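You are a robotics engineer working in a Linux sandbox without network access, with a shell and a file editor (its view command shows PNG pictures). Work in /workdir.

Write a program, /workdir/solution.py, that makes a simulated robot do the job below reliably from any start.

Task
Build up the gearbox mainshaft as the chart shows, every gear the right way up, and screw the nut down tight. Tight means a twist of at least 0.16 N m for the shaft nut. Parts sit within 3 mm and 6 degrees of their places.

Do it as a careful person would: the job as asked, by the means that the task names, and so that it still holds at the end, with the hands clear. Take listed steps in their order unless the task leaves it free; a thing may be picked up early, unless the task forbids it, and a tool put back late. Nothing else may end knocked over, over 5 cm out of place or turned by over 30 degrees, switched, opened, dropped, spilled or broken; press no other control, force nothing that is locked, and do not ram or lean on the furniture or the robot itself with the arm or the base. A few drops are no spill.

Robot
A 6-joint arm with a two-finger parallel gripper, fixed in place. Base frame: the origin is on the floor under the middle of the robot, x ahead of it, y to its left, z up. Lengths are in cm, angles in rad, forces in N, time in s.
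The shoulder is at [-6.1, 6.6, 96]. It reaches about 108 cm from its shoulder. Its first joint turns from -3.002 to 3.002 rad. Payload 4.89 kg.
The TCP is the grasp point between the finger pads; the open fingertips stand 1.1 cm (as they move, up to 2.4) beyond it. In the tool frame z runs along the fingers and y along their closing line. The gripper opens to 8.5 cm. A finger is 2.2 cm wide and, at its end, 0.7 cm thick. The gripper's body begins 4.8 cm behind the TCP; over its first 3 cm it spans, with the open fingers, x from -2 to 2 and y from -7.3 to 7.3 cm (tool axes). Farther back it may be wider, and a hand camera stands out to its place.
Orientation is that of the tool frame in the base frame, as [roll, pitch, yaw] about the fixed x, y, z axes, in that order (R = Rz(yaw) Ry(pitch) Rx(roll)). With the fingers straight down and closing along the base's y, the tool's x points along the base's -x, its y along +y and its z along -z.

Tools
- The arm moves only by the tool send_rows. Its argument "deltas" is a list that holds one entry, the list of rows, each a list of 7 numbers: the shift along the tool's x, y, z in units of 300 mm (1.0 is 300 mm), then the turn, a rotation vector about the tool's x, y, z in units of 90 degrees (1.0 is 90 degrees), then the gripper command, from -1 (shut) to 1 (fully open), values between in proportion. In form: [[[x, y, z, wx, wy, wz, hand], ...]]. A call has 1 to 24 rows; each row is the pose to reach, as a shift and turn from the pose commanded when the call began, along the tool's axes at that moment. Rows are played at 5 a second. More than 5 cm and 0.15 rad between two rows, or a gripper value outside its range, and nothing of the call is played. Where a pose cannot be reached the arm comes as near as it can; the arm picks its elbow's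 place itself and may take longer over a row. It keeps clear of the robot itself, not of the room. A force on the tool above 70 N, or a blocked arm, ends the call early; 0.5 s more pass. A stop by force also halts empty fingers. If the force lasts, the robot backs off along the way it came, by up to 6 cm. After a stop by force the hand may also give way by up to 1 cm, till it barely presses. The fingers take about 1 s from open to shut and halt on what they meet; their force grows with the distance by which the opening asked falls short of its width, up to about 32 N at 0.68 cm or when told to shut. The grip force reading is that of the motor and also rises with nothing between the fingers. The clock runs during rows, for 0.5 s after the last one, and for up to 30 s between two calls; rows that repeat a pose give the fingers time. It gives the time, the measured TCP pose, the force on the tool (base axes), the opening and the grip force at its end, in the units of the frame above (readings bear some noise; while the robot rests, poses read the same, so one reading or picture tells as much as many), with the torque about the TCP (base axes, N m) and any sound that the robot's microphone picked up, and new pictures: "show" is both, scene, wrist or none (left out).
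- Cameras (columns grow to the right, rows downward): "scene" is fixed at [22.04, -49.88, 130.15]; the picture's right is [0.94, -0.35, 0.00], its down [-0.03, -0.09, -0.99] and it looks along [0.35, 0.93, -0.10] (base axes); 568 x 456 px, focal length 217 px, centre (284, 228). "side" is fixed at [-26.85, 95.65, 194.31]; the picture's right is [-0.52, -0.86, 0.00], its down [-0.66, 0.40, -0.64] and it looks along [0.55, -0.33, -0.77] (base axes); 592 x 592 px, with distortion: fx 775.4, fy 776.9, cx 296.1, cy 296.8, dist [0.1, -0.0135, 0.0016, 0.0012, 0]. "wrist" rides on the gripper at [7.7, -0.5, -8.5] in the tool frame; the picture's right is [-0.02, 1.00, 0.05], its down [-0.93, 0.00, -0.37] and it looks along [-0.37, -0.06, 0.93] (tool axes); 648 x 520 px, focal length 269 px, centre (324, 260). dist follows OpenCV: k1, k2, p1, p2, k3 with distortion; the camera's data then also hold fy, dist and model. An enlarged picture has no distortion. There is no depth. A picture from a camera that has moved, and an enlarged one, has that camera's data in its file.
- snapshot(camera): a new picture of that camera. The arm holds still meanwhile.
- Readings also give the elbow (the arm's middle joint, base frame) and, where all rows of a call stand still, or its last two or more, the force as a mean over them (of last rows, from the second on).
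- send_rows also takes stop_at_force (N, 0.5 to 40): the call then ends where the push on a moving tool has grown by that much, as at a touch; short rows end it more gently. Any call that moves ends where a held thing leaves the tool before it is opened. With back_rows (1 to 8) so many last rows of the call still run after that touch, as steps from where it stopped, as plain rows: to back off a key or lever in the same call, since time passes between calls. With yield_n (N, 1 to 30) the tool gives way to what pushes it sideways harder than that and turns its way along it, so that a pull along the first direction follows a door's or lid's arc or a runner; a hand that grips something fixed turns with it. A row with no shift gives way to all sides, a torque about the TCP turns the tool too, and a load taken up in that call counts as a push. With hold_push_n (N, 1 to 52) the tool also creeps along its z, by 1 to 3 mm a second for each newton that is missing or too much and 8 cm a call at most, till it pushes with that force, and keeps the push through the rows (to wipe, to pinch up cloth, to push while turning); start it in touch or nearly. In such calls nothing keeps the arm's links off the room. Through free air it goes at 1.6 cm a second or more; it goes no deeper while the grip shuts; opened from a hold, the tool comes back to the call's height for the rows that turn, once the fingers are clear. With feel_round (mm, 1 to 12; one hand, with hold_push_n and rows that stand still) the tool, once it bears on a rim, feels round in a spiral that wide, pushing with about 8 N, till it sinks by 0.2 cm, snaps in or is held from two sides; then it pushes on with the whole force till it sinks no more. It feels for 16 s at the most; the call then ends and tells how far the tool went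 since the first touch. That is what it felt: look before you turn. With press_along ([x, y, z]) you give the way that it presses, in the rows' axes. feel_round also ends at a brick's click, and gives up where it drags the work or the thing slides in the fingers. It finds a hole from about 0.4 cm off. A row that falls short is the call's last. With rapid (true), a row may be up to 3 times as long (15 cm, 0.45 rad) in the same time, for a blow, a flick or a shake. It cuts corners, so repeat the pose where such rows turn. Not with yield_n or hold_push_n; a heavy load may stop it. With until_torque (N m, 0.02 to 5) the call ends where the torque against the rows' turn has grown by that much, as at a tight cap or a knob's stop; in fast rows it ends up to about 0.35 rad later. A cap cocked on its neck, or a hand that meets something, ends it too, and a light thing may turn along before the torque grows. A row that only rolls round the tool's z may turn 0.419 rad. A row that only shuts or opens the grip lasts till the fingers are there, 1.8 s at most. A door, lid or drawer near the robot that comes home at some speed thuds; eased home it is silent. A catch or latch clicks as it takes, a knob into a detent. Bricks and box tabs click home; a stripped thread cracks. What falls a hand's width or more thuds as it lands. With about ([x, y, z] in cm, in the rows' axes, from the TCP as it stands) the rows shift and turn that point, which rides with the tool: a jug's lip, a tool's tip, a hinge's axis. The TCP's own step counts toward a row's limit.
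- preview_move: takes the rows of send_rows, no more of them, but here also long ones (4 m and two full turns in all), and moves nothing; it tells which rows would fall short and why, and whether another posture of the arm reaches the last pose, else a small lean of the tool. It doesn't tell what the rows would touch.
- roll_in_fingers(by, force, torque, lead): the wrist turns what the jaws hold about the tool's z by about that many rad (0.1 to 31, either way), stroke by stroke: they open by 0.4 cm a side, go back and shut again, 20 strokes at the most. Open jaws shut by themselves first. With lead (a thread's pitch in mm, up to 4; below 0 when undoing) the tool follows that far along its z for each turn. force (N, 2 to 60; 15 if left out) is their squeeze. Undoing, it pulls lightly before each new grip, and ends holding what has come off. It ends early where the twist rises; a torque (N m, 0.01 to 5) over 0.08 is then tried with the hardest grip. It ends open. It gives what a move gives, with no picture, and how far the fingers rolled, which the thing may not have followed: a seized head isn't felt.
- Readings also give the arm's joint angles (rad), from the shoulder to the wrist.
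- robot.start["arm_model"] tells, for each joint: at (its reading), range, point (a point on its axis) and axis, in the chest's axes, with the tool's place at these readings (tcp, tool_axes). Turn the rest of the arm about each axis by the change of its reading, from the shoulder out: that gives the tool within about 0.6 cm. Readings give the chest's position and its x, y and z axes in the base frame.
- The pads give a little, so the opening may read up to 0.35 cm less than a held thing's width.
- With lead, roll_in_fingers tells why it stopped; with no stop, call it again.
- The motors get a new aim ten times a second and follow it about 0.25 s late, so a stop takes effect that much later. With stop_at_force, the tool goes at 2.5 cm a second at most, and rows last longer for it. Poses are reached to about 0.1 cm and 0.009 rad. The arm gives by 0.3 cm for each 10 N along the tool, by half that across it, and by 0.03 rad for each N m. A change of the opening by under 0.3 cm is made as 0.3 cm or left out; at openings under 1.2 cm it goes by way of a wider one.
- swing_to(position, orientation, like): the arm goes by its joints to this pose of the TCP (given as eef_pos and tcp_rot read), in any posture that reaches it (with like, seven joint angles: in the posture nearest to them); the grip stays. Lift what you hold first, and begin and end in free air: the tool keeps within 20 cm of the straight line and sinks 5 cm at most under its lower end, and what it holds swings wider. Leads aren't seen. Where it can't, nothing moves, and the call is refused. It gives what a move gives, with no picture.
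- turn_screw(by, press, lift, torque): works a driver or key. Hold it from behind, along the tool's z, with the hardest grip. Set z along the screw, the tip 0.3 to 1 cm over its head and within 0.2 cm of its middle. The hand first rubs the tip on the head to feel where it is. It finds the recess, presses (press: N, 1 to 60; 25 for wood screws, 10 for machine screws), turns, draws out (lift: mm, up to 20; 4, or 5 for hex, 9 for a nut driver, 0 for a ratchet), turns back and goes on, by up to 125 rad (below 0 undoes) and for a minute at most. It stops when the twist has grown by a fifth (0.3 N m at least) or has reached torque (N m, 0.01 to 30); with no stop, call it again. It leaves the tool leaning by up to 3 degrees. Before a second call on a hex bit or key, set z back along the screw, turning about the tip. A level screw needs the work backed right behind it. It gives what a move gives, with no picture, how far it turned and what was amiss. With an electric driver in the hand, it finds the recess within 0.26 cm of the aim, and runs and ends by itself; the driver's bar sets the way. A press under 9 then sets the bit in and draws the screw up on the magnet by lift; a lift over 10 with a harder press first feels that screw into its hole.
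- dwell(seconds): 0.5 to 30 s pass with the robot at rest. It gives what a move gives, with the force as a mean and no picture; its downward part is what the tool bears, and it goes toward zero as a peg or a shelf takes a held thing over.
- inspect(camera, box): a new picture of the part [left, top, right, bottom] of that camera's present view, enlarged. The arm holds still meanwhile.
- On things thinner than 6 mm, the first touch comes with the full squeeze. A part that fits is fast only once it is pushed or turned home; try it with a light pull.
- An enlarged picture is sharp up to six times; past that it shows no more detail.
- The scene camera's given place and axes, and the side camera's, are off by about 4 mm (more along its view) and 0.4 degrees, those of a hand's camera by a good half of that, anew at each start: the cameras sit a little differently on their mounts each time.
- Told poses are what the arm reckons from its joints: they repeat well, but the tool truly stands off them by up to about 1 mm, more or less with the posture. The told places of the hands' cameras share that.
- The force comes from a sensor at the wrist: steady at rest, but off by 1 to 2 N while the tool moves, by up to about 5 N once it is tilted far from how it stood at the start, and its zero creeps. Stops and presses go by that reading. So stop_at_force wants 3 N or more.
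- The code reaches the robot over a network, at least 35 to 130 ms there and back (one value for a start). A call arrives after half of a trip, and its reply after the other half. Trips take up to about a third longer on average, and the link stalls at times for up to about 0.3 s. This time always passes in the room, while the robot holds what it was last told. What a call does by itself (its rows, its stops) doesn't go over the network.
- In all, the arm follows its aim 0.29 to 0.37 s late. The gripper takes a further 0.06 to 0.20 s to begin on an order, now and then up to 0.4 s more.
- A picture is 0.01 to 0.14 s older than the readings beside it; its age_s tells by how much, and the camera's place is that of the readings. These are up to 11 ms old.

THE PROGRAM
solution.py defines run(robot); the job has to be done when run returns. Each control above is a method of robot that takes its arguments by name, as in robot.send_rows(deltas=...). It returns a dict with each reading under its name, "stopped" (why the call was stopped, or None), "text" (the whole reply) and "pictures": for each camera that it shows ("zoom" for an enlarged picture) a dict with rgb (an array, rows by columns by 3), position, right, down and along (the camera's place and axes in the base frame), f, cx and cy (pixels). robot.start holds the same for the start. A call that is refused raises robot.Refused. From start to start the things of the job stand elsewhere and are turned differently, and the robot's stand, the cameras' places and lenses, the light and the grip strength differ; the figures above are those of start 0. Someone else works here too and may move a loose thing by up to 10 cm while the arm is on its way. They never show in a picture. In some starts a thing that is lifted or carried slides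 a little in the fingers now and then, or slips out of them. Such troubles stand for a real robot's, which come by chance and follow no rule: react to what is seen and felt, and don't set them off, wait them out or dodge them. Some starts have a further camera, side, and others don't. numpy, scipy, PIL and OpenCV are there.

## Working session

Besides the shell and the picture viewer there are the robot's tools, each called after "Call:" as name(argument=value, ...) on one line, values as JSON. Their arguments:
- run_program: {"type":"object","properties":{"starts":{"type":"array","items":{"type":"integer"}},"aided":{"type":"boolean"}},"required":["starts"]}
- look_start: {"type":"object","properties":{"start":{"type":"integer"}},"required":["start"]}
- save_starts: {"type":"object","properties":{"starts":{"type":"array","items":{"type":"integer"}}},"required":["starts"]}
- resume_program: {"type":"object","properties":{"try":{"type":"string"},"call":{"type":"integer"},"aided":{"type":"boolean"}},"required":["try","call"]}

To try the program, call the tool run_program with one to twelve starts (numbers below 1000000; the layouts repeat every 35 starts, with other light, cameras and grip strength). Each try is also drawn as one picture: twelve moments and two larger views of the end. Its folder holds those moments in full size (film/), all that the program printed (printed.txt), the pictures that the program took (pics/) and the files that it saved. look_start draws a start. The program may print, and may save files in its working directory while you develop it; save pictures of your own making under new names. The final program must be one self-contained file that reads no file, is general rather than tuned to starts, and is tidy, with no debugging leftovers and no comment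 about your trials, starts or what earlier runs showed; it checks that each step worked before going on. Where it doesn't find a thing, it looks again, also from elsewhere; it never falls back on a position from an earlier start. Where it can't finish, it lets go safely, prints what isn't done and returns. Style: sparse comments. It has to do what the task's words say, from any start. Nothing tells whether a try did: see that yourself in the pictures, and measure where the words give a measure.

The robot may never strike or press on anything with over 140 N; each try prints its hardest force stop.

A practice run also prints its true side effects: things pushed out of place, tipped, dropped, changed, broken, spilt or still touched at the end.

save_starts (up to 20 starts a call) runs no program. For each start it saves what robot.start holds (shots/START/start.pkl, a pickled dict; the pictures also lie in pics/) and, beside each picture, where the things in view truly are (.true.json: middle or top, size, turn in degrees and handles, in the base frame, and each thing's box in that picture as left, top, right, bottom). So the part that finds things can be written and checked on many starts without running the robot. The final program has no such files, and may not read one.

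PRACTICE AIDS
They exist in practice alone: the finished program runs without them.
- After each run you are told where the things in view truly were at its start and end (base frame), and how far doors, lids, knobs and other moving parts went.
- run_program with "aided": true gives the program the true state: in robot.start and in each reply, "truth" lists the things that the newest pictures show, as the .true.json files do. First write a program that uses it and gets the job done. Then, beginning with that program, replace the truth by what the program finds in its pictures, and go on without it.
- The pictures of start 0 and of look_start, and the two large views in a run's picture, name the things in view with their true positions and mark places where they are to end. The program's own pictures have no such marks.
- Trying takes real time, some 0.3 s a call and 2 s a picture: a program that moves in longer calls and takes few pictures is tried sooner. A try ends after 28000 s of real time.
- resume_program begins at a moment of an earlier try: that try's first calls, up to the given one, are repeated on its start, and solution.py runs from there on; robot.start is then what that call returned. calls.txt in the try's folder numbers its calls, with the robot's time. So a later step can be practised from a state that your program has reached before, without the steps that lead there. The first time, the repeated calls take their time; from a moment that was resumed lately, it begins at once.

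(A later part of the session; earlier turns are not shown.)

```bash
cd /workdir; sed -e 's/rerr \[[^]]*\]//; s/| p \[[^]]*\] err \[[^]]*\]//; s/stopped in row \([0-9]*\): the force on the tool changed.*/STOP \1/; s/ \[\]$//' runs/007_start0/printed.txt | cut -c1-170
```

```text
===== 1 large bearing clear 1.44 bench 1.38 shaft 1.38 lean 46 da 30
  12.3 down   F [ 0.2 -0.1  0.8] T [-0.09, 0.02, 0.06] w 7.03 g 0.1 
  14.0 shut   F [ 0.1 -0.   0.9] T [-0.06, 0.02, 0.06] w 5.81 g 30.8 
  15.7 lifted   F [ 0.1 -0.  -0.8] T [-0.09, 0.05, 0.05] w 5.81 g 31.3 
      truth lifted dev [0.2  0.09 0.  ] tilt 0 foot 5.0
  24.0 above   F [-2.7  0.2  0.4] T [-0.12, -0.11, -0.14] w 5.81 g 31.1 
      truth above dev [ 0.08 -0.05  0.04] tilt 0 foot 28.1
  26.6   to 24.7 at 24.78 off [-0.01  0.05] df [0.6 0.1 0.1]   F [-2.2  0.3  0.5] T [-0.11, -0.03, -0.1] w 5.78 g 31.1 
  29.9   to 19.7 at 19.66 off [ 0.02 -0.01] df [ 0.6  0.2 -0.1]   F [-2.1  0.4  0.3] T [-0.15, -0.04, -0.13] w 5.78 g 30.6 
  33.8   to 12.7 at 12.69 off [-0.03  0.03] df [0.2 0.2 0.2]   F [-2.6  0.4  0.5] T [-0.15, -0.01, -0.11] w 5.78 g 30.9 
  38.1   to 4.7 at 4.72 off [-0.03  0.03] df [ 0.1  0.2 -0. ]   F [-2.6  0.4  0.4] T [-0.1, -0.06, -0.09] w 5.78 g 31.3 
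  39.5   to 4.1 at 4.45 off [-0.02  0.03] df [ 0.2 -0.1  5.9]   F [-2.5  0.1  6.3] T [-0.03, -0.11, -0.09] w 5.78 g 31.0 STOP 4
  41.0 open   F [-2.1 -0.   1.8] T [-0.07, -0.06, -0.09] w 6.99 g 0.1 
[('large bearing', [0.0, -0.0], 4.4, 0)] want 4.4
  42.8 left   F [-2.   0.3  1.5] T [-0.08, -0.06, -0.12] w 6.99 g 0.1 
===== 2 thrust washer clear 1.56 bench 2.51 shaft 1.17 lean 44 da 0
  53.6 down   F [-1.1  0.2  1.6] T [-0.15, -0.03, -0.07] w 6.0 g 0.1 
  55.3 shut   F [-1.2  0.   1.6] T [-0.12, -0.02, -0.04] w 4.79 g 31.3 
  57.0 lifted   F [-1.1 -0.1  0.6] T [-0.08, -0.1, -0.08] w 4.79 g 31.3 
      truth lifted dev [ 0.11 -0.02 -0.02] tilt 0 foot 6.2
  64.3 above   F [-2.4  0.2  1.4] T [-0.09, -0.1, -0.1] w 4.79 g 31.5 
      truth above dev [ 0.04 -0.11  0.01] tilt 0 foot 28.2
  66.9   to 24.7 at 24.78 off [0.01 0.  ] df [0.3 0.3 0.1]   F [-2.1  0.4  1.5] T [-0.14, -0.02, -0.11] w 4.79 g 31.7 
  70.2   to 19.7 at 19.69 off [0. 0.] df [0.2 0.  0.1]   F [-2.2  0.2  1.5] T [-0.12, -0.07, -0.11] w 4.79 g 31.3 
  74.1   to 12.7 at 12.71 off [-0.04  0.07] df [1.  3.1 1.5]   F [-1.4  3.3  2.9] T [-0.07, -0.08, -0.11] w 4.79 g 31.2 
  79.0   to 6.6 at 6.59 off [-0.02  0.07] df [0.4 0.2 0.2]   F [-2.   0.3  1.6] T [-0.1, -0.04, -0.09] w 4.79 g 31.6 
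  80.5   to 6.0 at 6.23 off [-0.01  0.07] df [ 0.1 -0.1  4.4]   F [-2.3  0.   5.9] T [-0.15, 0.01, -0.07] w 4.79 g 30.6 
  82.2 open   F [-1.7  0.3  2.4] T [-0.12, 0.02, -0.09] w 6.0 g 0.0 
[('thrust washer', [0.0, -0.0], 5.8, 0)] want 5.8
  84.0 left   F [-1.6  0.7  1.8] T [-0.14, -0.01, -0.13] w 6.0 g 0.0 
===== 3 gear bush clear 2.43 bench 2.89 shaft 1.01 lean 42 da 0
  95.3 down   F [-0.4  0.3  1.5] T [-0.16, 0.02, -0.01] w 4.6 g 0.1 
  97.3 shut   F [-0.4  0.2  1.7] T [-0.19, 0.03, -0.01] w 3.38 g 32.0 
  99.0 lifted   F [-0.6  0.   0. ] T [-0.06, -0.05, -0.05] w 3.38 g 31.7 
      truth lifted dev [ 0.09 -0.01  0.01] tilt 0 foot 5.0
 107.8 above   F [-2.1  0.3  0.8] T [-0.12, -0.07, -0.11] w 3.38 g 31.9 
      truth above dev [-0.03 -0.09  0.01] tilt 0 foot 28.2
 110.4   to 24.7 at 24.64 off [ 0.01 -0.02] df [ 0.2 -0.1  0.2]   F [-1.9  0.2  1.1] T [-0.11, -0.05, -0.1] w 3.38 g 31.4 
 113.5   to 19.7 at 19.76 off [0.04 0.02] df [0.4 0.1 0.2]   F [-1.7  0.4  1. ] T [-0.13, -0.03, -0.1] w 3.38 g 32.2 
 117.6   to 12.7 at 12.63 off [0.08 0.05] df [0.2 0.2 0.8]   F [-1.8  0.5  1.6] T [-0.19, -0.01, -0.15] w 3.38 g 32.2 
 121.3   to 6.5 at 6.57 off [0.04 0.05] df [ 0.4 -0.   0.6]   F [-1.6  0.3  1.5] T [-0.14, 0.0, -0.1] w 3.38 g 31.3 
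 122.8   to 5.9 at 6.21 off [0.06 0.06] df [ 0.1 -0.2  6.5]   F [-2.   0.1  7.3] T [-0.19, 0.01, -0.08] w 3.38 g 32.3 
 124.8 open   F [-2.   0.3  2.4] T [-0.12, -0.04, -0.09] w 4.6 g 0.1 
[('gear bush', [0.0, -0.0], 6.2, 0)] want 6.2
 126.6 left   F [-1.8 -0.1  1.7] T [-0.06, -0.06, -0.09] w 4.64 g 0.1 
===== 4 first gear clear 1.64 bench 4.30 shaft 1.19 lean 44 da -20
 136.5 down   F [-3.1  0.1  3. ] T [0.02, -0.01, -0.01] w 5.74 g 0.2 
 138.4 shut   F [-3.1  0.6  3.8] T [-0.06, -0.02, -0.06] w 4.45 g 31.4 
 140.2 lifted   F [-3.1  0.4 -4.3] T [-0.01, -0.01, -0.07] w 4.45 g 31.4 
      truth lifted dev [-0.03 -0.04  0.05] tilt 0 foot 5.0
 148.0 above   F [-2.4  0.4 -4.7] T [-0.17, -0.05, -0.16] w 4.45 g 31.6 
      truth above dev [ 0.02 -0.11 -0.01] tilt 0 foot 28.2
 150.8   to 24.7 at 24.73 off [-0.08  0.03] df [ 0.1 -0.2  0.5]   F [-2.2  0.2 -4.2] T [-0.17, 0.01, -0.12] w 4.45 g 30.6 
 154.1   to 19.7 at 19.72 off [-0.01 -0.02] df [ 0.1 -0.1  0.3]   F [-2.3  0.3 -4.4] T [-0.15, 0.0, -0.11] w 4.45 g 31.2 
 158.2   to 12.7 at 12.64 off [-0.02 -0.  ] df [ 0.3 -0.3  0.6]   F [-2.1  0.2 -4.1] T [-0.14, 0.02, -0.09] w 4.45 g 31.1 
 161.9   to 6.5 at 6.53 off [-0.01  0.06] df [ 0.1 -0.4  0.5]   F [-2.2  0.1 -4.2] T [-0.14, 0.01, -0.08] w 4.45 g 31.5 
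 163.4   to 5.9 at 6.20 off [0.01 0.05] df [1.6 0.7 5.5]   F [-0.7  1.1  0.8] T [-0.13, -0.02, -0.11] w 4.45 g 31.3 STOP 4
 166.0 open   F [-2.   0.4  0.9] T [-0.15, -0.01, -0.12] w 5.74 g 0.1 
[('first gear', [0.0, -0.0], 6.2, 0)] want 6.2
 167.8 left   F [-1.6  0.2  2.3] T [-0.1, 0.04, -0.09] w 5.74 g 0.1 
===== 5 baulk ring clear 1.46 bench 1.85 shaft 1.09 lean 44 da -40
 175.9 down   F [-3.   0.   2.4] T [-0.03, -0.07, -0.06] w 6.54 g 0.1 
 177.7 shut   F [-3.1  0.   2.6] T [-0.03, -0.08, -0.05] w 5.28 g 31.1 
 179.4 lifted   F [-3.1 -0.2  1.9] T [-0.01, -0.07, -0.06] w 5.28 g 31.2 
      truth lifted dev [0.   0.06 0.02] tilt 0 foot 5.0
 187.6 above   F [-2.5  0.1  2. ] T [-0.15, -0.06, -0.15] w 5.28 g 31.6 
      truth above dev [-0.03 -0.01  0.01] tilt 0 foot 28.2
 190.2   to 24.7 at 24.66 off [ 0.01 -0.  ] df [-0.   0.1 -0. ]   F [-2.5  0.2  2. ] T [-0.13, -0.06, -0.12] w 5.28 g 30.7 
 193.3   to 19.7 at 19.75 off [ 0. -0.] df [0.3 0.1 0.1]   F [-2.2  0.2  2.1] T [-0.12, 0.01, -0.08] w 5.28 g 31.9 
 197.4   to 12.7 at 12.68 off [0.01 0.03] df [ 0.1  0.6 -0.2]   F [-2.4  0.7  1.8] T [-0.13, -0.07, -0.14] w 5.28 g 31.3 
 200.1   to 9.0 at 9.00 off [0.04 0.03] df [0.4 0.1 0.3]   F [-2.1  0.2  2.3] T [-0.18, 0.06, -0.1] w 5.28 g 30.9 
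 201.7   to 8.5 at 8.75 off [0.05 0.05] df [0.6 0.1 3.5]   F [-1.9  0.2  5.6] T [-0.08, 0.04, -0.11] w 5.28 g 31.4 
 203.2 open   F [-2.3  0.2  3. ] T [-0.15, -0.02, -0.14] w 6.5 g 0.0 
[('baulk ring', [0.0, -0.0], 8.7, 0)] want 8.75
 204.9 left   F [-2.1  0.4  2.9] T [-0.16, 0.02, -0.12] w 6.5 g 0.0 
===== 6 synchro hub clear 3.37 bench 1.71 shaft 0.93 lean 44 da -20
 215.1 down   F [-2.5  0.1  2.7] T [-0.11, -0.03, -0.09] w 7.6 g 0.0 
 216.8 shut   F [-2.6  0.   2.3] T [-0.08, -0.03, -0.09] w 6.38 g 31.5 
 218.5 lifted   F [-2.5  0.2 -0.3] T [-0.13, -0.08, -0.17] w 6.38 g 31.5 
      truth lifted dev [ 0.01 -0.05  0.05] tilt 0 foot 5.0
 226.4 above   F [-2.6  0.1 -0.3] T [-0.11, -0.04, -0.11] w 6.38 g 31.7 
      truth above dev [-0.01 -0.09 -0.03] tilt 1 foot 28.2
 229.2   to 24.7 at 24.65 off [0.06 0.  ] df [ 0.   0.2 -0.1]   F [-2.5  0.3 -0.3] T [-0.17, -0.04, -0.15] w 6.38 g 31.1 
 232.3   to 19.7 at 19.69 off [0.06 0.04] df [0.3 0.3 0.4]   F [-2.2  0.4  0.1] T [-0.17, 0.05, -0.1] w 6.38 g 31.5 
 236.2   to 12.7 at 12.75 off [0.07 0.02] df [ 0.2  0.1 -0.1]   F [-2.3  0.2 -0.4] T [-0.13, -0.02, -0.11] w 6.38 g 30.7 
 238.7   to 9.6 at 9.59 off [0.08 0.07] df [-0.1 -0.1  0. ]   F [-2.6 -0.  -0.3] T [-0.12, -0.06, -0.12] w 6.38 g 31.3 
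 240.1   to 9.0 at 9.31 off [0.08 0.02] df [-0.2 -0.1  6. ]   F [-2.8 -0.   5.7] T [-0.14, 0.01, -0.09] w 6.38 g 31.2 STOP 4
 241.6 open   F [-2.2 -0.   2.7] T [-0.13, 0.01, -0.09] w 7.64 g 0.0 
[('synchro hub', [0.0, -0.0], 9.3, 0)] want 9.3
 243.3 left   F [-2.   0.7  2.3] T [-0.15, -0.02, -0.16] w 7.64 g 0.0 
===== 7 baulk ring clear 2.15 bench 1.85 shaft 1.15 lean 44 da -30
 254.2 down   F [-3.6  0.2  3.2] T [0.19, -0.09, 0.14] w 6.54 g 0.1 
 255.9 shut   F [-3.7  0.3  3.3] T [0.21, -0.07, 0.13] w 5.28 g 31.6 
 257.6 lifted   F [-3.8 -0.2  2.6] T [0.22, -0.12, 0.17] w 5.28 g 31.5 
      truth lifted dev [ 0.01 -0.12  0.  ] tilt 0 foot 5.0
 266.5 above   F [-2.4  0.1  2.6] T [-0.14, -0.02, -0.11] w 5.28 g 31.1 
      truth above dev [ 0.05 -0.09  0.03] tilt 0 foot 28.2
 269.1   to 24.7 at 24.74 off [-0.08 -0.03] df [-0.2  0.1 -0.2]   F [-2.6  0.2  2.3] T [-0.14, -0.03, -0.12] w 5.28 g 31.8 
 272.4   to 19.7 at 19.69 off [-0.1  -0.01] df [ 0.1 -0.   0.1]   F [-2.3  0.1  2.7] T [-0.15, 0.09, -0.07] w 5.28 g 31.3 
 276.3   to 12.7 at 12.73 off [ 0.03 -0.02] df [-0.1  0.2 -0.2]   F [-2.4  0.3  2.3] T [-0.13, 0.0, -0.09] w 5.28 g 31.4 
 278.2   to 11.1 at 11.09 off [ 0.02 -0.02] df [-0.1  0.1 -0.5]   F [-2.5  0.2  2.1] T [-0.12, -0.04, -0.11] w 5.28 g 31.8 
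 279.5   to 10.5 at 10.95 off [ 0.05 -0.01] df [0.6 0.  5.7]   F [-1.8  0.1  8.3] T [-0.17, 0.01, -0.14] w 5.28 g 31.4 STOP 4
 281.0 open   F [-2.2  0.5  2.6] T [-0.15, -0.03, -0.13] w 6.57 g 0.1 
[('baulk ring', [0.0, -0.0], 8.7, 0), ('baulk ring', [0.0, -0.1], 10.8, 0)] want 10.8
 282.8 left   F [-2.8  0.5  2.5] T [-0.15, -0.07, -0.2] w 6.57 g 0.1 
===== 8 gear bush clear 7.97 bench 3.73 shaft 1.02 lean 40 da 0
 292.2 down   F [-1.6  0.1  2.6] T [-0.16, 0.0, -0.07] w 4.56 g 0.2 
 293.9 shut   F [-1.6  0.2  2.8] T [-0.16, -0.02, -0.07] w 3.34 g 31.8 
 295.6 lifted   F [-1.4  0.   1.1] T [-0.15, 0.01, -0.07] w 3.34 g 31.5 
      truth lifted dev [0.08 0.03 0.04] tilt 0 foot 5.0
 301.5 above   F [-1.8  0.4  1.9] T [-0.14, -0.03, -0.09] w 3.34 g 32.2 
      truth above dev [-0.02  0.    0.1 ] tilt 1 foot 28.2
 304.3   to 24.7 at 24.69 off [-0.01  0.05] df [-0.1 -0.   0.2]   F [-1.9  0.4  2. ] T [-0.16, 0.05, -0.09] w 3.34 g 32.0 
 307.4   to 19.7 at 19.69 off [0.03 0.07] df [-0.5  0.1 -0.1]   F [-2.3  0.5  1.7] T [-0.16, -0.06, -0.11] w 3.34 g 31.5 
 311.3   to 12.7 at 12.65 off [0.01 0.03] df [-0.1 -0.4  0.2]   F [-1.9  0.   2.1] T [-0.13, -0.02, -0.07] w 3.34 g 32.0 
 313.2   to 11.1 at 11.20 off [0.02 0.01] df [-0.3 -0.3  0.1]   F [-2.1  0.1  2. ] T [-0.15, 0.0, -0.09] w 3.34 g 31.7 
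 314.7   to 10.5 at 10.77 off [0.03 0.02] df [-0.6 -0.8  5.5]   F [-2.4 -0.4  7.4] T [-0.05, -0.01, -0.09] w 3.34 g 32.0 
 316.7 open   F [-2.2  0.2  2.7] T [-0.11, -0.06, -0.09] w 4.64 g 0.0 
[('gear bush', [0.0, -0.0], 6.2, 0), ('gear bush', [0.0, -0.0], 10.8, 0)] want 10.8
 318.4 left   F [-2.   0.6  2.6] T [-0.16, -0.01, -0.14] w 4.64 g 0.1 
===== 9 second gear clear 4.07 bench 1.32 shaft 0.94 lean 46 da 0
 328.1 down   F [-3.3  0.2  3.2] T [-0.09, -0.01, -0.11] w 8.51 g 0.1 
 329.8 shut   F [-2.9  0.2  3.4] T [-0.09, 0.0, -0.09] w 7.79 g 31.9 
 331.5 lifted   F [-3.1  0.2 -2.6] T [-0.05, -0.07, -0.12] w 7.79 g 31.6 
      truth lifted dev [-0.03 -0.06  0.03] tilt 0 foot 5.0
 339.6 above   F [-2.2  0.3 -2.4] T [-0.17, 0.04, -0.13] w 7.79 g 32.0 
      truth above dev [-0.08 -0.03  0.07] tilt 0 foot 28.3
 342.4   to 24.7 at 24.68 off [-0.04  0.05] df [ 0.1 -0.2  0.2]   F [-2.2  0.1 -2.2] T [-0.14, 0.04, -0.1] w 7.79 g 32.3 
 345.5   to 19.7 at 19.75 off [ 0.03 -0.01] df [ 0.   0.  -0.2]   F [-2.2  0.4 -2.5] T [-0.15, -0.02, -0.14] w 7.79 g 31.3 
 349.6   to 12.7 at 12.76 off [-0.    0.07] df [ 0.1 -0.2  4.2]   F [-2.1  0.2  1.8] T [-0.14, 0.02, -0.1] w 7.79 g 31.5 
 351.5   to 11.1 at 11.03 off [-0.    0.01] df [-0.   0.2  4.7]   F [-2.3  0.5  2.3] T [-0.21, 0.03, -0.16] w 7.79 g 32.1 
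 353.0   to 10.5 at 10.77 off [-0.02  0.02] df [-0.1 -0.1  9.8]   F [-2.4  0.3  7.4] T [-0.14, 0.04, -0.06] w 7.79 g 31.5 
 354.7 open   F [-2.3  0.3  3.1] T [-0.16, 0.05, -0.1] w 8.51 g 0.1 
[('second gear', [0.0, -0.0], 10.8, 0)] want 10.8
 356.5 left   F [-2.5  0.2  2.5] T [-0.12, -0.03, -0.14] w 8.51 g 0.2 
===== 10 thrust washer clear 1.55 bench 2.95 shaft 1.15 lean 42 da 0
 367.1 down   F [-0.5  0.3  2.6] T [-0.24, 0.07, -0.01] w 6.04 g 0.0 
 368.8 shut   F [-0.9  0.2  2.6] T [-0.24, 0.01, -0.06] w 4.75 g 31.9 
 370.5 lifted   F [-0.7 -0.   1.3] T [-0.15, 0.0, -0.06] w 4.75 g 31.4 
      truth lifted dev [0.07 0.04 0.03] tilt 0 foot 6.3
 376.8 above   F [-2.  -0.1  2.3] T [-0.1, 0.01, -0.05] w 4.75 g 31.4 
      truth above dev [ 0.04 -0.    0.  ] tilt 0 foot 28.2
 379.4   to 24.7 at 24.66 off [-0.  0.] df [ 0.2  0.7 -0. ]   F [-1.8  0.6  2.2] T [-0.19, 0.04, -0.11] w 4.75 g 31.0 
 382.5   to 19.7 at 19.69 off [-0.    0.01] df [ 0.1  0.8 -0.2]   F [-1.9  0.6  2.1] T [-0.17, 0.03, -0.09] w 4.75 g 31.8 
 385.6   to 15.0 at 15.02 off [0.02 0.04] df [-0.2  0.5  0.2]   F [-2.3  0.4  2.4] T [-0.18, -0.04, -0.14] w 4.75 g 31.2 
 387.1   to 14.4 at 14.44 off [0.03 0.02] df [-0.2  0.7  0.2]   F [-2.2  0.6  2.5] T [-0.19, 0.02, -0.11] w 4.75 g 31.0 
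 388.4 open   F [-2.2  0.7  2.9] T [-0.22, -0.01, -0.15] w 5.97 g 0.1 
[('thrust washer', [0.0, -0.0], 5.8, 0), ('thrust washer', [0.0, -0.0], 14.2, 0)] want 14.2
 390.2 left   F [-1.9  0.1  2.3] T [-0.09, -0.01, -0.09] w 5.97 g 0.0 
===== 11 third gear clear 3.52 bench 1.58 shaft 1.14 lean 44 da 0
 402.1 down   F [-2.6  0.9  3. ] T [-0.16, 0.01, -0.14] w 8.28 g 0.0 
 403.8 shut   F [-2.6  1.4  3.3] T [-0.11, -0.03, -0.1] w 7.03 g 31.2 
 405.6 lifted   F [-2.8  0.5 -0.6] T [-0.11, 0.0, -0.14] w 7.03 g 31.4 
      truth lifted dev [-0.07 -0.15  0.07] tilt 0 foot 5.0
 413.9 above   F [-2.3  0.3 -1. ] T [-0.15, -0.05, -0.13] w 7.03 g 31.3 
      truth above dev [-0.08 -0.1   0.04] tilt 0 foot 28.1
 416.4   to 24.7 at 24.78 off [-0.07 -0.01] df [0.2 0.3 0.3]   F [-2.1  0.6 -0.8] T [-0.21, 0.03, -0.15] w 7.03 g 31.4 
 419.0   to 19.7 at 21.45 off [-0.04 -0.01] df [0.3 1.  0.1]   F [-2.   1.3 -0.9] T [-0.15, -0.01, -0.14] w 6.99 g 31.0 STOP 10
 420.1   to 19.7 at 21.30 off [ 0.01 -0.  ] df [ 2.6  3.1 -0.4]   F [ 0.3  3.4 -1.4] T [-0.14, 0.02, -0.12] w 6.99 g 31.0 STOP 3
 422.4   to 19.7 at 21.20 off [0.02 0.04] df [ 0.4 -0.4  1.2]   F [-1.9 -0.1  0.2] T [-0.19, 0.06, -0.1] w 6.99 g 31.2 STOP 3
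 423.5   to 14.9 at 21.18 off [0.02 0.04] df [-0.3  0.2  1.4]   F [-2.6  0.5  0.4] T [-0.21, 0.03, -0.14] w 6.99 g 31.4 STOP 3
 424.6   to 14.9 at 21.17 off [0.03 0.05] df [0.1 0.2 1.5]   F [-2.2  0.5  0.5] T [-0.18, 0.06, -0.09] w 6.99 g 31.2 STOP 3
 425.7   to 14.9 at 21.12 off [0.02 0.06] df [-0.3 -0.   1.2]   F [-2.6  0.3  0.2] T [-0.19, 0.0, -0.13] w 6.99 g 31.5 STOP 3
 426.8   to 14.3 at 21.09 off [0.03 0.07] df [-0.5 -0.4  0.4]   F [-2.8 -0.1 -0.6] T [-0.17, -0.03, -0.13] w 6.99 g 30.6 STOP 3
 428.3 open   F [-2.4  0.   2. ] T [-0.13, 0.0, -0.1] w 8.28 g 0.0 
[('third gear', [-0.0, -0.1], 20.3, 9)] want 14.6
 430.1 left   F [-2.5  0.5  2.4] T [-0.15, -0.06, -0.17] w 8.28 g 0.0 
===== 12 wide spacer clear 0.42 bench 3.44 shaft 1.44 lean 38 da 10
 440.2 down   F [-1.7  0.   2.1] T [-0.12, -0.05, -0.06] w 4.48 g 0.1 
 442.1 shut   F [-1.8  0.3  2.8] T [-0.17, -0.03, -0.11] w 3.19 g 31.5 
 443.8 lifted   F [-1.6  0.3  1.7] T [-0.11, -0.08, -0.09] w 3.19 g 31.6 
      truth lifted dev [ 0.08 -0.02 -0.01] tilt 0 foot 5.0
 451.7 above   F [-2.1  0.7  2.4] T [-0.22, -0.02, -0.13] w 3.19 g 31.7 
      truth above dev [ 0.05 -0.06  0.  ] tilt 0 foot 28.2
 454.3   to 24.7 at 24.66 off [0.01 0.06] df [ 0.3 -0.4 -0.1]   F [-1.8  0.3  2.3] T [-0.19, 0.0, -0.09] w 3.19 g 32.1 
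 457.4   to 19.7 at 19.71 off [-0.01  0.06] df [ 0.1 -0.6 -0.4]   F [-2.   0.1  2. ] T [-0.09, -0.05, -0.04] w 3.19 g 31.5 
 459.7   to 17.1 at 17.08 off [0.  0.1] df [ 0.1 -0.7  0.1]   F [-2.   0.   2.5] T [-0.09, -0.02, -0.05] w 3.19 g 32.2 
 461.2   to 16.5 at 16.80 off [0.03 0.08] df [-0.3 -0.5  3.6]   F [-2.4  0.2  6. ] T [-0.18, -0.02, -0.08] w 3.19 g 31.5 
 462.6 open   F [-1.9  0.1  3.1] T [-0.15, -0.02, -0.09] w 4.41 g 0.0 
[('wide spacer', [0.0, -0.0], 16.8, 0)] want 16.8
 464.3 left   F [-1.9  0.6  2.4] T [-0.15, -0.04, -0.13] w 4.41 g 0.0 
===== 13 fourth gear clear 1.97 bench 3.06 shaft 1.51 lean 38 da -90
 477.0 down   F [-3.1  0.   2.2] T [0.21, -0.22, 0.19] w 7.3 g 0.0 
 478.7 shut   F [-3.  -0.   2.4] T [0.17, -0.13, 0.18] w 6.0 g 31.7 
 480.4 lifted   F [-3.3  0.  -0. ] T [0.21, -0.21, 0.16] w 6.0 g 32.0 
      truth lifted dev [ 0.08 -0.    0.06] tilt 0 foot 4.9
 489.7 above   F [-2.6  0.5 -0. ] T [-0.18, -0.08, -0.13] w 6.0 g 31.8 
      truth above dev [ 0.1  -0.02  0.08] tilt 1 foot 28.1
 492.3   to 24.7 at 24.72 off [0.03 0.03] df [ 0.7 -0.4  0.2]   F [-1.9  0.1  0.1] T [-0.14, 0.05, -0.05] w 6.0 g 32.0 
 494.8   to 19.7 at 21.52 off [0.07 0.07] df [ 0.3 -0.5 -0.6]   F [-2.3  0.  -0.6] T [-0.09, -0.09, -0.11] w 6.0 g 31.2 STOP 9
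 496.7   to 19.7 at 19.69 off [0.02 0.05] df [ 0.1 -0.3  0.5]   F [-2.5  0.2  0.5] T [-0.13, 0.04, -0.05] w 6.0 g 31.3 
 498.2   to 18.7 at 18.65 off [0.01 0.03] df [ 0.1 -0.5  0.2]   F [-2.4 -0.   0.2] T [-0.15, 0.0, -0.09] w 6.0 g 31.3 
 499.7   to 18.1 at 18.40 off [0.04 0.04] df [ 0.  -0.5  4.4]   F [-2.6  0.   4.4] T [-0.1, -0.11, -0.12] w 6.0 g 31.8 
 501.6 open   F [-2.2  0.3  2.4] T [-0.15, -0.03, -0.1] w 7.3 g 0.0 
[('fourth gear', [0.0, -0.0], 18.4, 0)] want 18.4
 503.4 left   F [-2.1  0.2  2.2] T [-0.09, -0.07, -0.1] w 7.3 g 0.1 
===== 14 blue shim clear 1.67 bench 5.73 shaft 0.97 lean 30 da -20
 515.4 down   F [-1.5  0.5  2.2] T [-0.15, -0.06, -0.05] w 4.98 g 0.0 
 517.3 shut   F [-1.4  0.2  2.3] T [-0.11, -0.07, -0.03] w 3.8 g 32.0 
 519.0 lifted   F [-1.7  0.3  2. ] T [-0.13, -0.08, -0.07] w 3.8 g 32.3 
      truth lifted dev [0.04 0.07 0.  ] tilt 0 foot 6.2
 527.7 above   F [-1.2  0.4  2. ] T [-0.14, 0.0, -0.04] w 3.8 g 31.7 
      truth above dev [-0.03  0.01 -0.02] tilt 0 foot 28.2
 530.5   to 24.7 at 24.69 off [0.02 0.03] df [-0.5 -0.4  0.4]   F [-1.7  0.   2.4] T [-0.11, -0.07, -0.05] w 3.8 g 32.1 
 533.0   to 21.3 at 21.29 off [ 0.02 -0.01] df [ 0.2 -0.1  0.5]   F [-1.   0.4  2.5] T [-0.06, -0.09, -0.04] w 3.8 g 31.7 
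 534.5   to 20.7 at 20.93 off [0.02 0.01] df [-0.3 -0.5  3.6]   F [-1.6 -0.   5.6] T [-0.06, -0.04, -0.05] w 3.8 g 32.6 
 536.0 open   F [-1.6  0.2  3.3] T [-0.12, -0.07, -0.05] w 5.02 g 0.1 
[('blue shim', [0.0, -0.0], 20.6, 0)] want 20.6
 537.8 left   F [-1.7  0.3  2.3] T [-0.09, -0.08, -0.08] w 5.02 g 0.1 
===== 15 small bearing clear -0.29 bench 5.98 shaft 0.90 lean 25 da 120
 550.5 down   F [ 1.3 -0.2  0.8] T [0.0, 0.11, 0.05] w 5.89 g 0.0 
 552.4 shut   F [1.6 0.  0.7] T [-0.07, 0.14, 0.08] w 4.67 g 31.0 
 554.1 lifted   F [ 1.1 -0.5 -0.5] T [0.06, 0.17, 0.02] w 4.67 g 31.0 
      truth lifted dev [0.   0.   0.06] tilt 0 foot 5.0
 563.5 above   F [-1.4  0.   1.1] T [-0.05, -0.08, -0.01] w 4.67 g 31.3 
      truth above dev [ 0.15  0.11 -0.01] tilt 0 foot 28.2
 566.3   to 24.7 at 24.64 off [0.04 0.01] df [-0.1  0.4  0.3]   F [-1.5  0.4  1.4] T [-0.11, -0.06, -0.03] w 4.67 g 31.2 
 568.9   to 21.3 at 21.50 off [-0. -0.] df [-1.6 -1.1  3.8]   F [-3.1 -1.1  4.9] T [-0.11, 0.0, -0.01] w 4.67 g 31.1 
 571.1   to 20.7 at 21.07 off [-0.07 -0.07] df [-0.7 -0.4  0. ]   F [-2.1 -0.4  1.1] T [-0.09, -0.05, -0.01] w 4.67 g 30.4 STOP 3
 572.6 open   F [-1.6  0.1  1.9] T [-0.06, -0.08, -0.01] w 5.89 g 0.1 
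[('small bearing', [0.0, -0.0], 21.0, 0)] want 21.0
 574.4 left   F [-1.1  0.1  1.3] T [-0.04, -0.08, -0.03] w 5.89 g 0.0 
===== 16 narrow spacer clear 3.34 bench 7.33 shaft 1.83 lean 0 da 0
 586.1 down   F [-0.1  0.3  1. ] T [-0.03, -0.02, 0.04] w 3.99 g 0.1 
 587.9 shut   F [-0.3  0.2  1.2] T [-0.02, -0.04, 0.02] w 2.77 g 32.3 
 589.6 lifted   F [-0.3 -0.3  0.7] T [0.05, -0.03, 0.0] w 2.77 g 32.0 
      truth lifted dev [-0.01 -0.05  0.02] tilt 0 foot 5.0
 597.9 above   F [-0.4  0.2  0.5] T [0.03, -0.04, 0.01] w 2.77 g 31.7 
      truth above dev [ 0.01 -0.11 -0.02] tilt 0 foot 28.2
 600.7   to 24.7 at 24.79 off [0.08 0.01] df [1.8 2.3 1.5]   F [1.4 2.4 2. ] T [0.03, -0.07, 0.03] w 2.77 g 32.1 
 603.9   to 22.5 at 22.52 off [0.07 0.03] df [ 0.  -0.1  0.1]   F [-0.3  0.1  0.6] T [0.0, -0.07, 0.02] w 2.77 g 31.7 
 605.6   to 21.9 at 22.20 off [0.09 0.04] df [ 0.1 -0.1  5.4]   F [-0.3  0.   5.9] T [0.02, -0.05, 0.02] w 2.77 g 31.1 STOP 4
 607.1 open   F [-0.1  0.1  1.2] T [-0.01, -0.04, 0.02] w 3.99 g 0.1 
[('narrow spacer', [0.0, -0.0], 22.2, 0)] want 22.2
 608.9 left   F [-0.3  0.1  0.5] T [0.0, -0.05, -0.01] w 3.99 g 0.1 
===== 17 fifth gear clear 2.70 bench 7.04 shaft 2.54 lean 0 da 0
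 620.4 down   F [-0.4  0.3  0.6] T [-0.03, -0.07, 0.02] w 6.27 g 0.0 
 622.1 shut   F [-0.5 -0.1  1. ] T [0.0, -0.06, 0.03] w 5.02 g 31.4 
 623.8 lifted   F [-0.4 -0.1 -1.4] T [-0.01, -0.05, 0.0] w 5.02 g 31.4 
 632.1 above   F [-0.6 -0.2 -1.4] T [0.05, -0.1, 0.01] w 5.02 g 31.5 
 634.2   to 24.7 at 26.09 off [-0.02 -0.02] df [-0.6  0.2 -0.2]   F [-1.2  0.  -1.6] T [0.09, -0.05, 0.01] w 5.02 g 31.7 STOP 7
 635.9   to 24.7 at 24.75 off [-0.03 -0.02] df [-3.6  0.8  1.4]   F [-4.2  0.5  0. ] T [0.02, -0.05, 0.04] w 5.02 g 31.7 
 638.5   to 23.5 at 23.96 off [-0.05 -0.03] df [-0.   0.2  0.2]   F [-0.6  0.  -1.2] T [0.01, -0.08, 0.03] w 5.02 g 31.8 STOP 4
 639.6   to 23.5 at 23.95 off [-0.05 -0.02] df [-0.3 -0.1  7.3]   F [-0.8 -0.3  5.9] T [0.04, -0.02, 0.02] w 5.02 g 31.2 STOP 3
 640.7   to 23.5 at 23.95 off [-0.06 -0.02] df [-0.2 -0.1  8.4]   F [-0.8 -0.3  7. ] T [0.02, -0.02, 0.03] w 5.02 g 31.8 STOP 3
 641.9   to 22.9 at 23.95 off [-0.06 -0.02] df [0.8 0.4 2.9]   F [0.2 0.2 1.5] T [0.02, -0.03, 0.02] w 5.02 g 31.8 STOP 3
 643.4 open   F [-0.3  0.1  1. ] T [-0.01, -0.04, 0.02] w 6.27 g 0.0 
[] want 23.2
 645.2 left   F [-0.3 -0.4  1. ] T [0.07, -0.05, 0.01] w 6.27 g 0.1 
===== 18 lock washer clear 1.32 bench 8.06 shaft 4.56 lean 0 da 30
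 654.6 down   F [0.  0.1 1.5] T [-0.02, -0.02, 0.03] w 4.14 g 0.0 
 656.3 shut   F [-0.2 -0.1  1.4] T [0.06, -0.05, 0.02] w 3.0 g 31.7 
 658.0 lifted   F [-0.6  0.2  0.6] T [-0.02, -0.05, 0.0] w 3.0 g 31.5 
 666.7 above   F [-0.6  0.3  0.8] T [0.0, -0.08, 0.02] w 2.96 g 32.3 
 668.9   to 26.0 at 26.05 off [ 0.04 -0.01] df [ 0.3 -0.3 -0.2]   F [-0.3  0.   0.6] T [0.02, -0.06, 0.04] w 2.96 g 32.0 
 670.4   to 25.4 at 25.60 off [0.06 0.02] df [ 0.1 -0.6  4.5]   F [-0.5 -0.3  5.3] T [-0.07, 0.01, 0.01] w 2.96 g 31.6 
 672.3 open   F [0.  0.1 1.2] T [-0.02, -0.02, 0.02] w 4.14 g 0.1 
[] want 25.4
 674.1 left   F [-0.1 -0.1  0.8] T [0.02, -0.03, 0.0] w 4.14 g 0.0 
```

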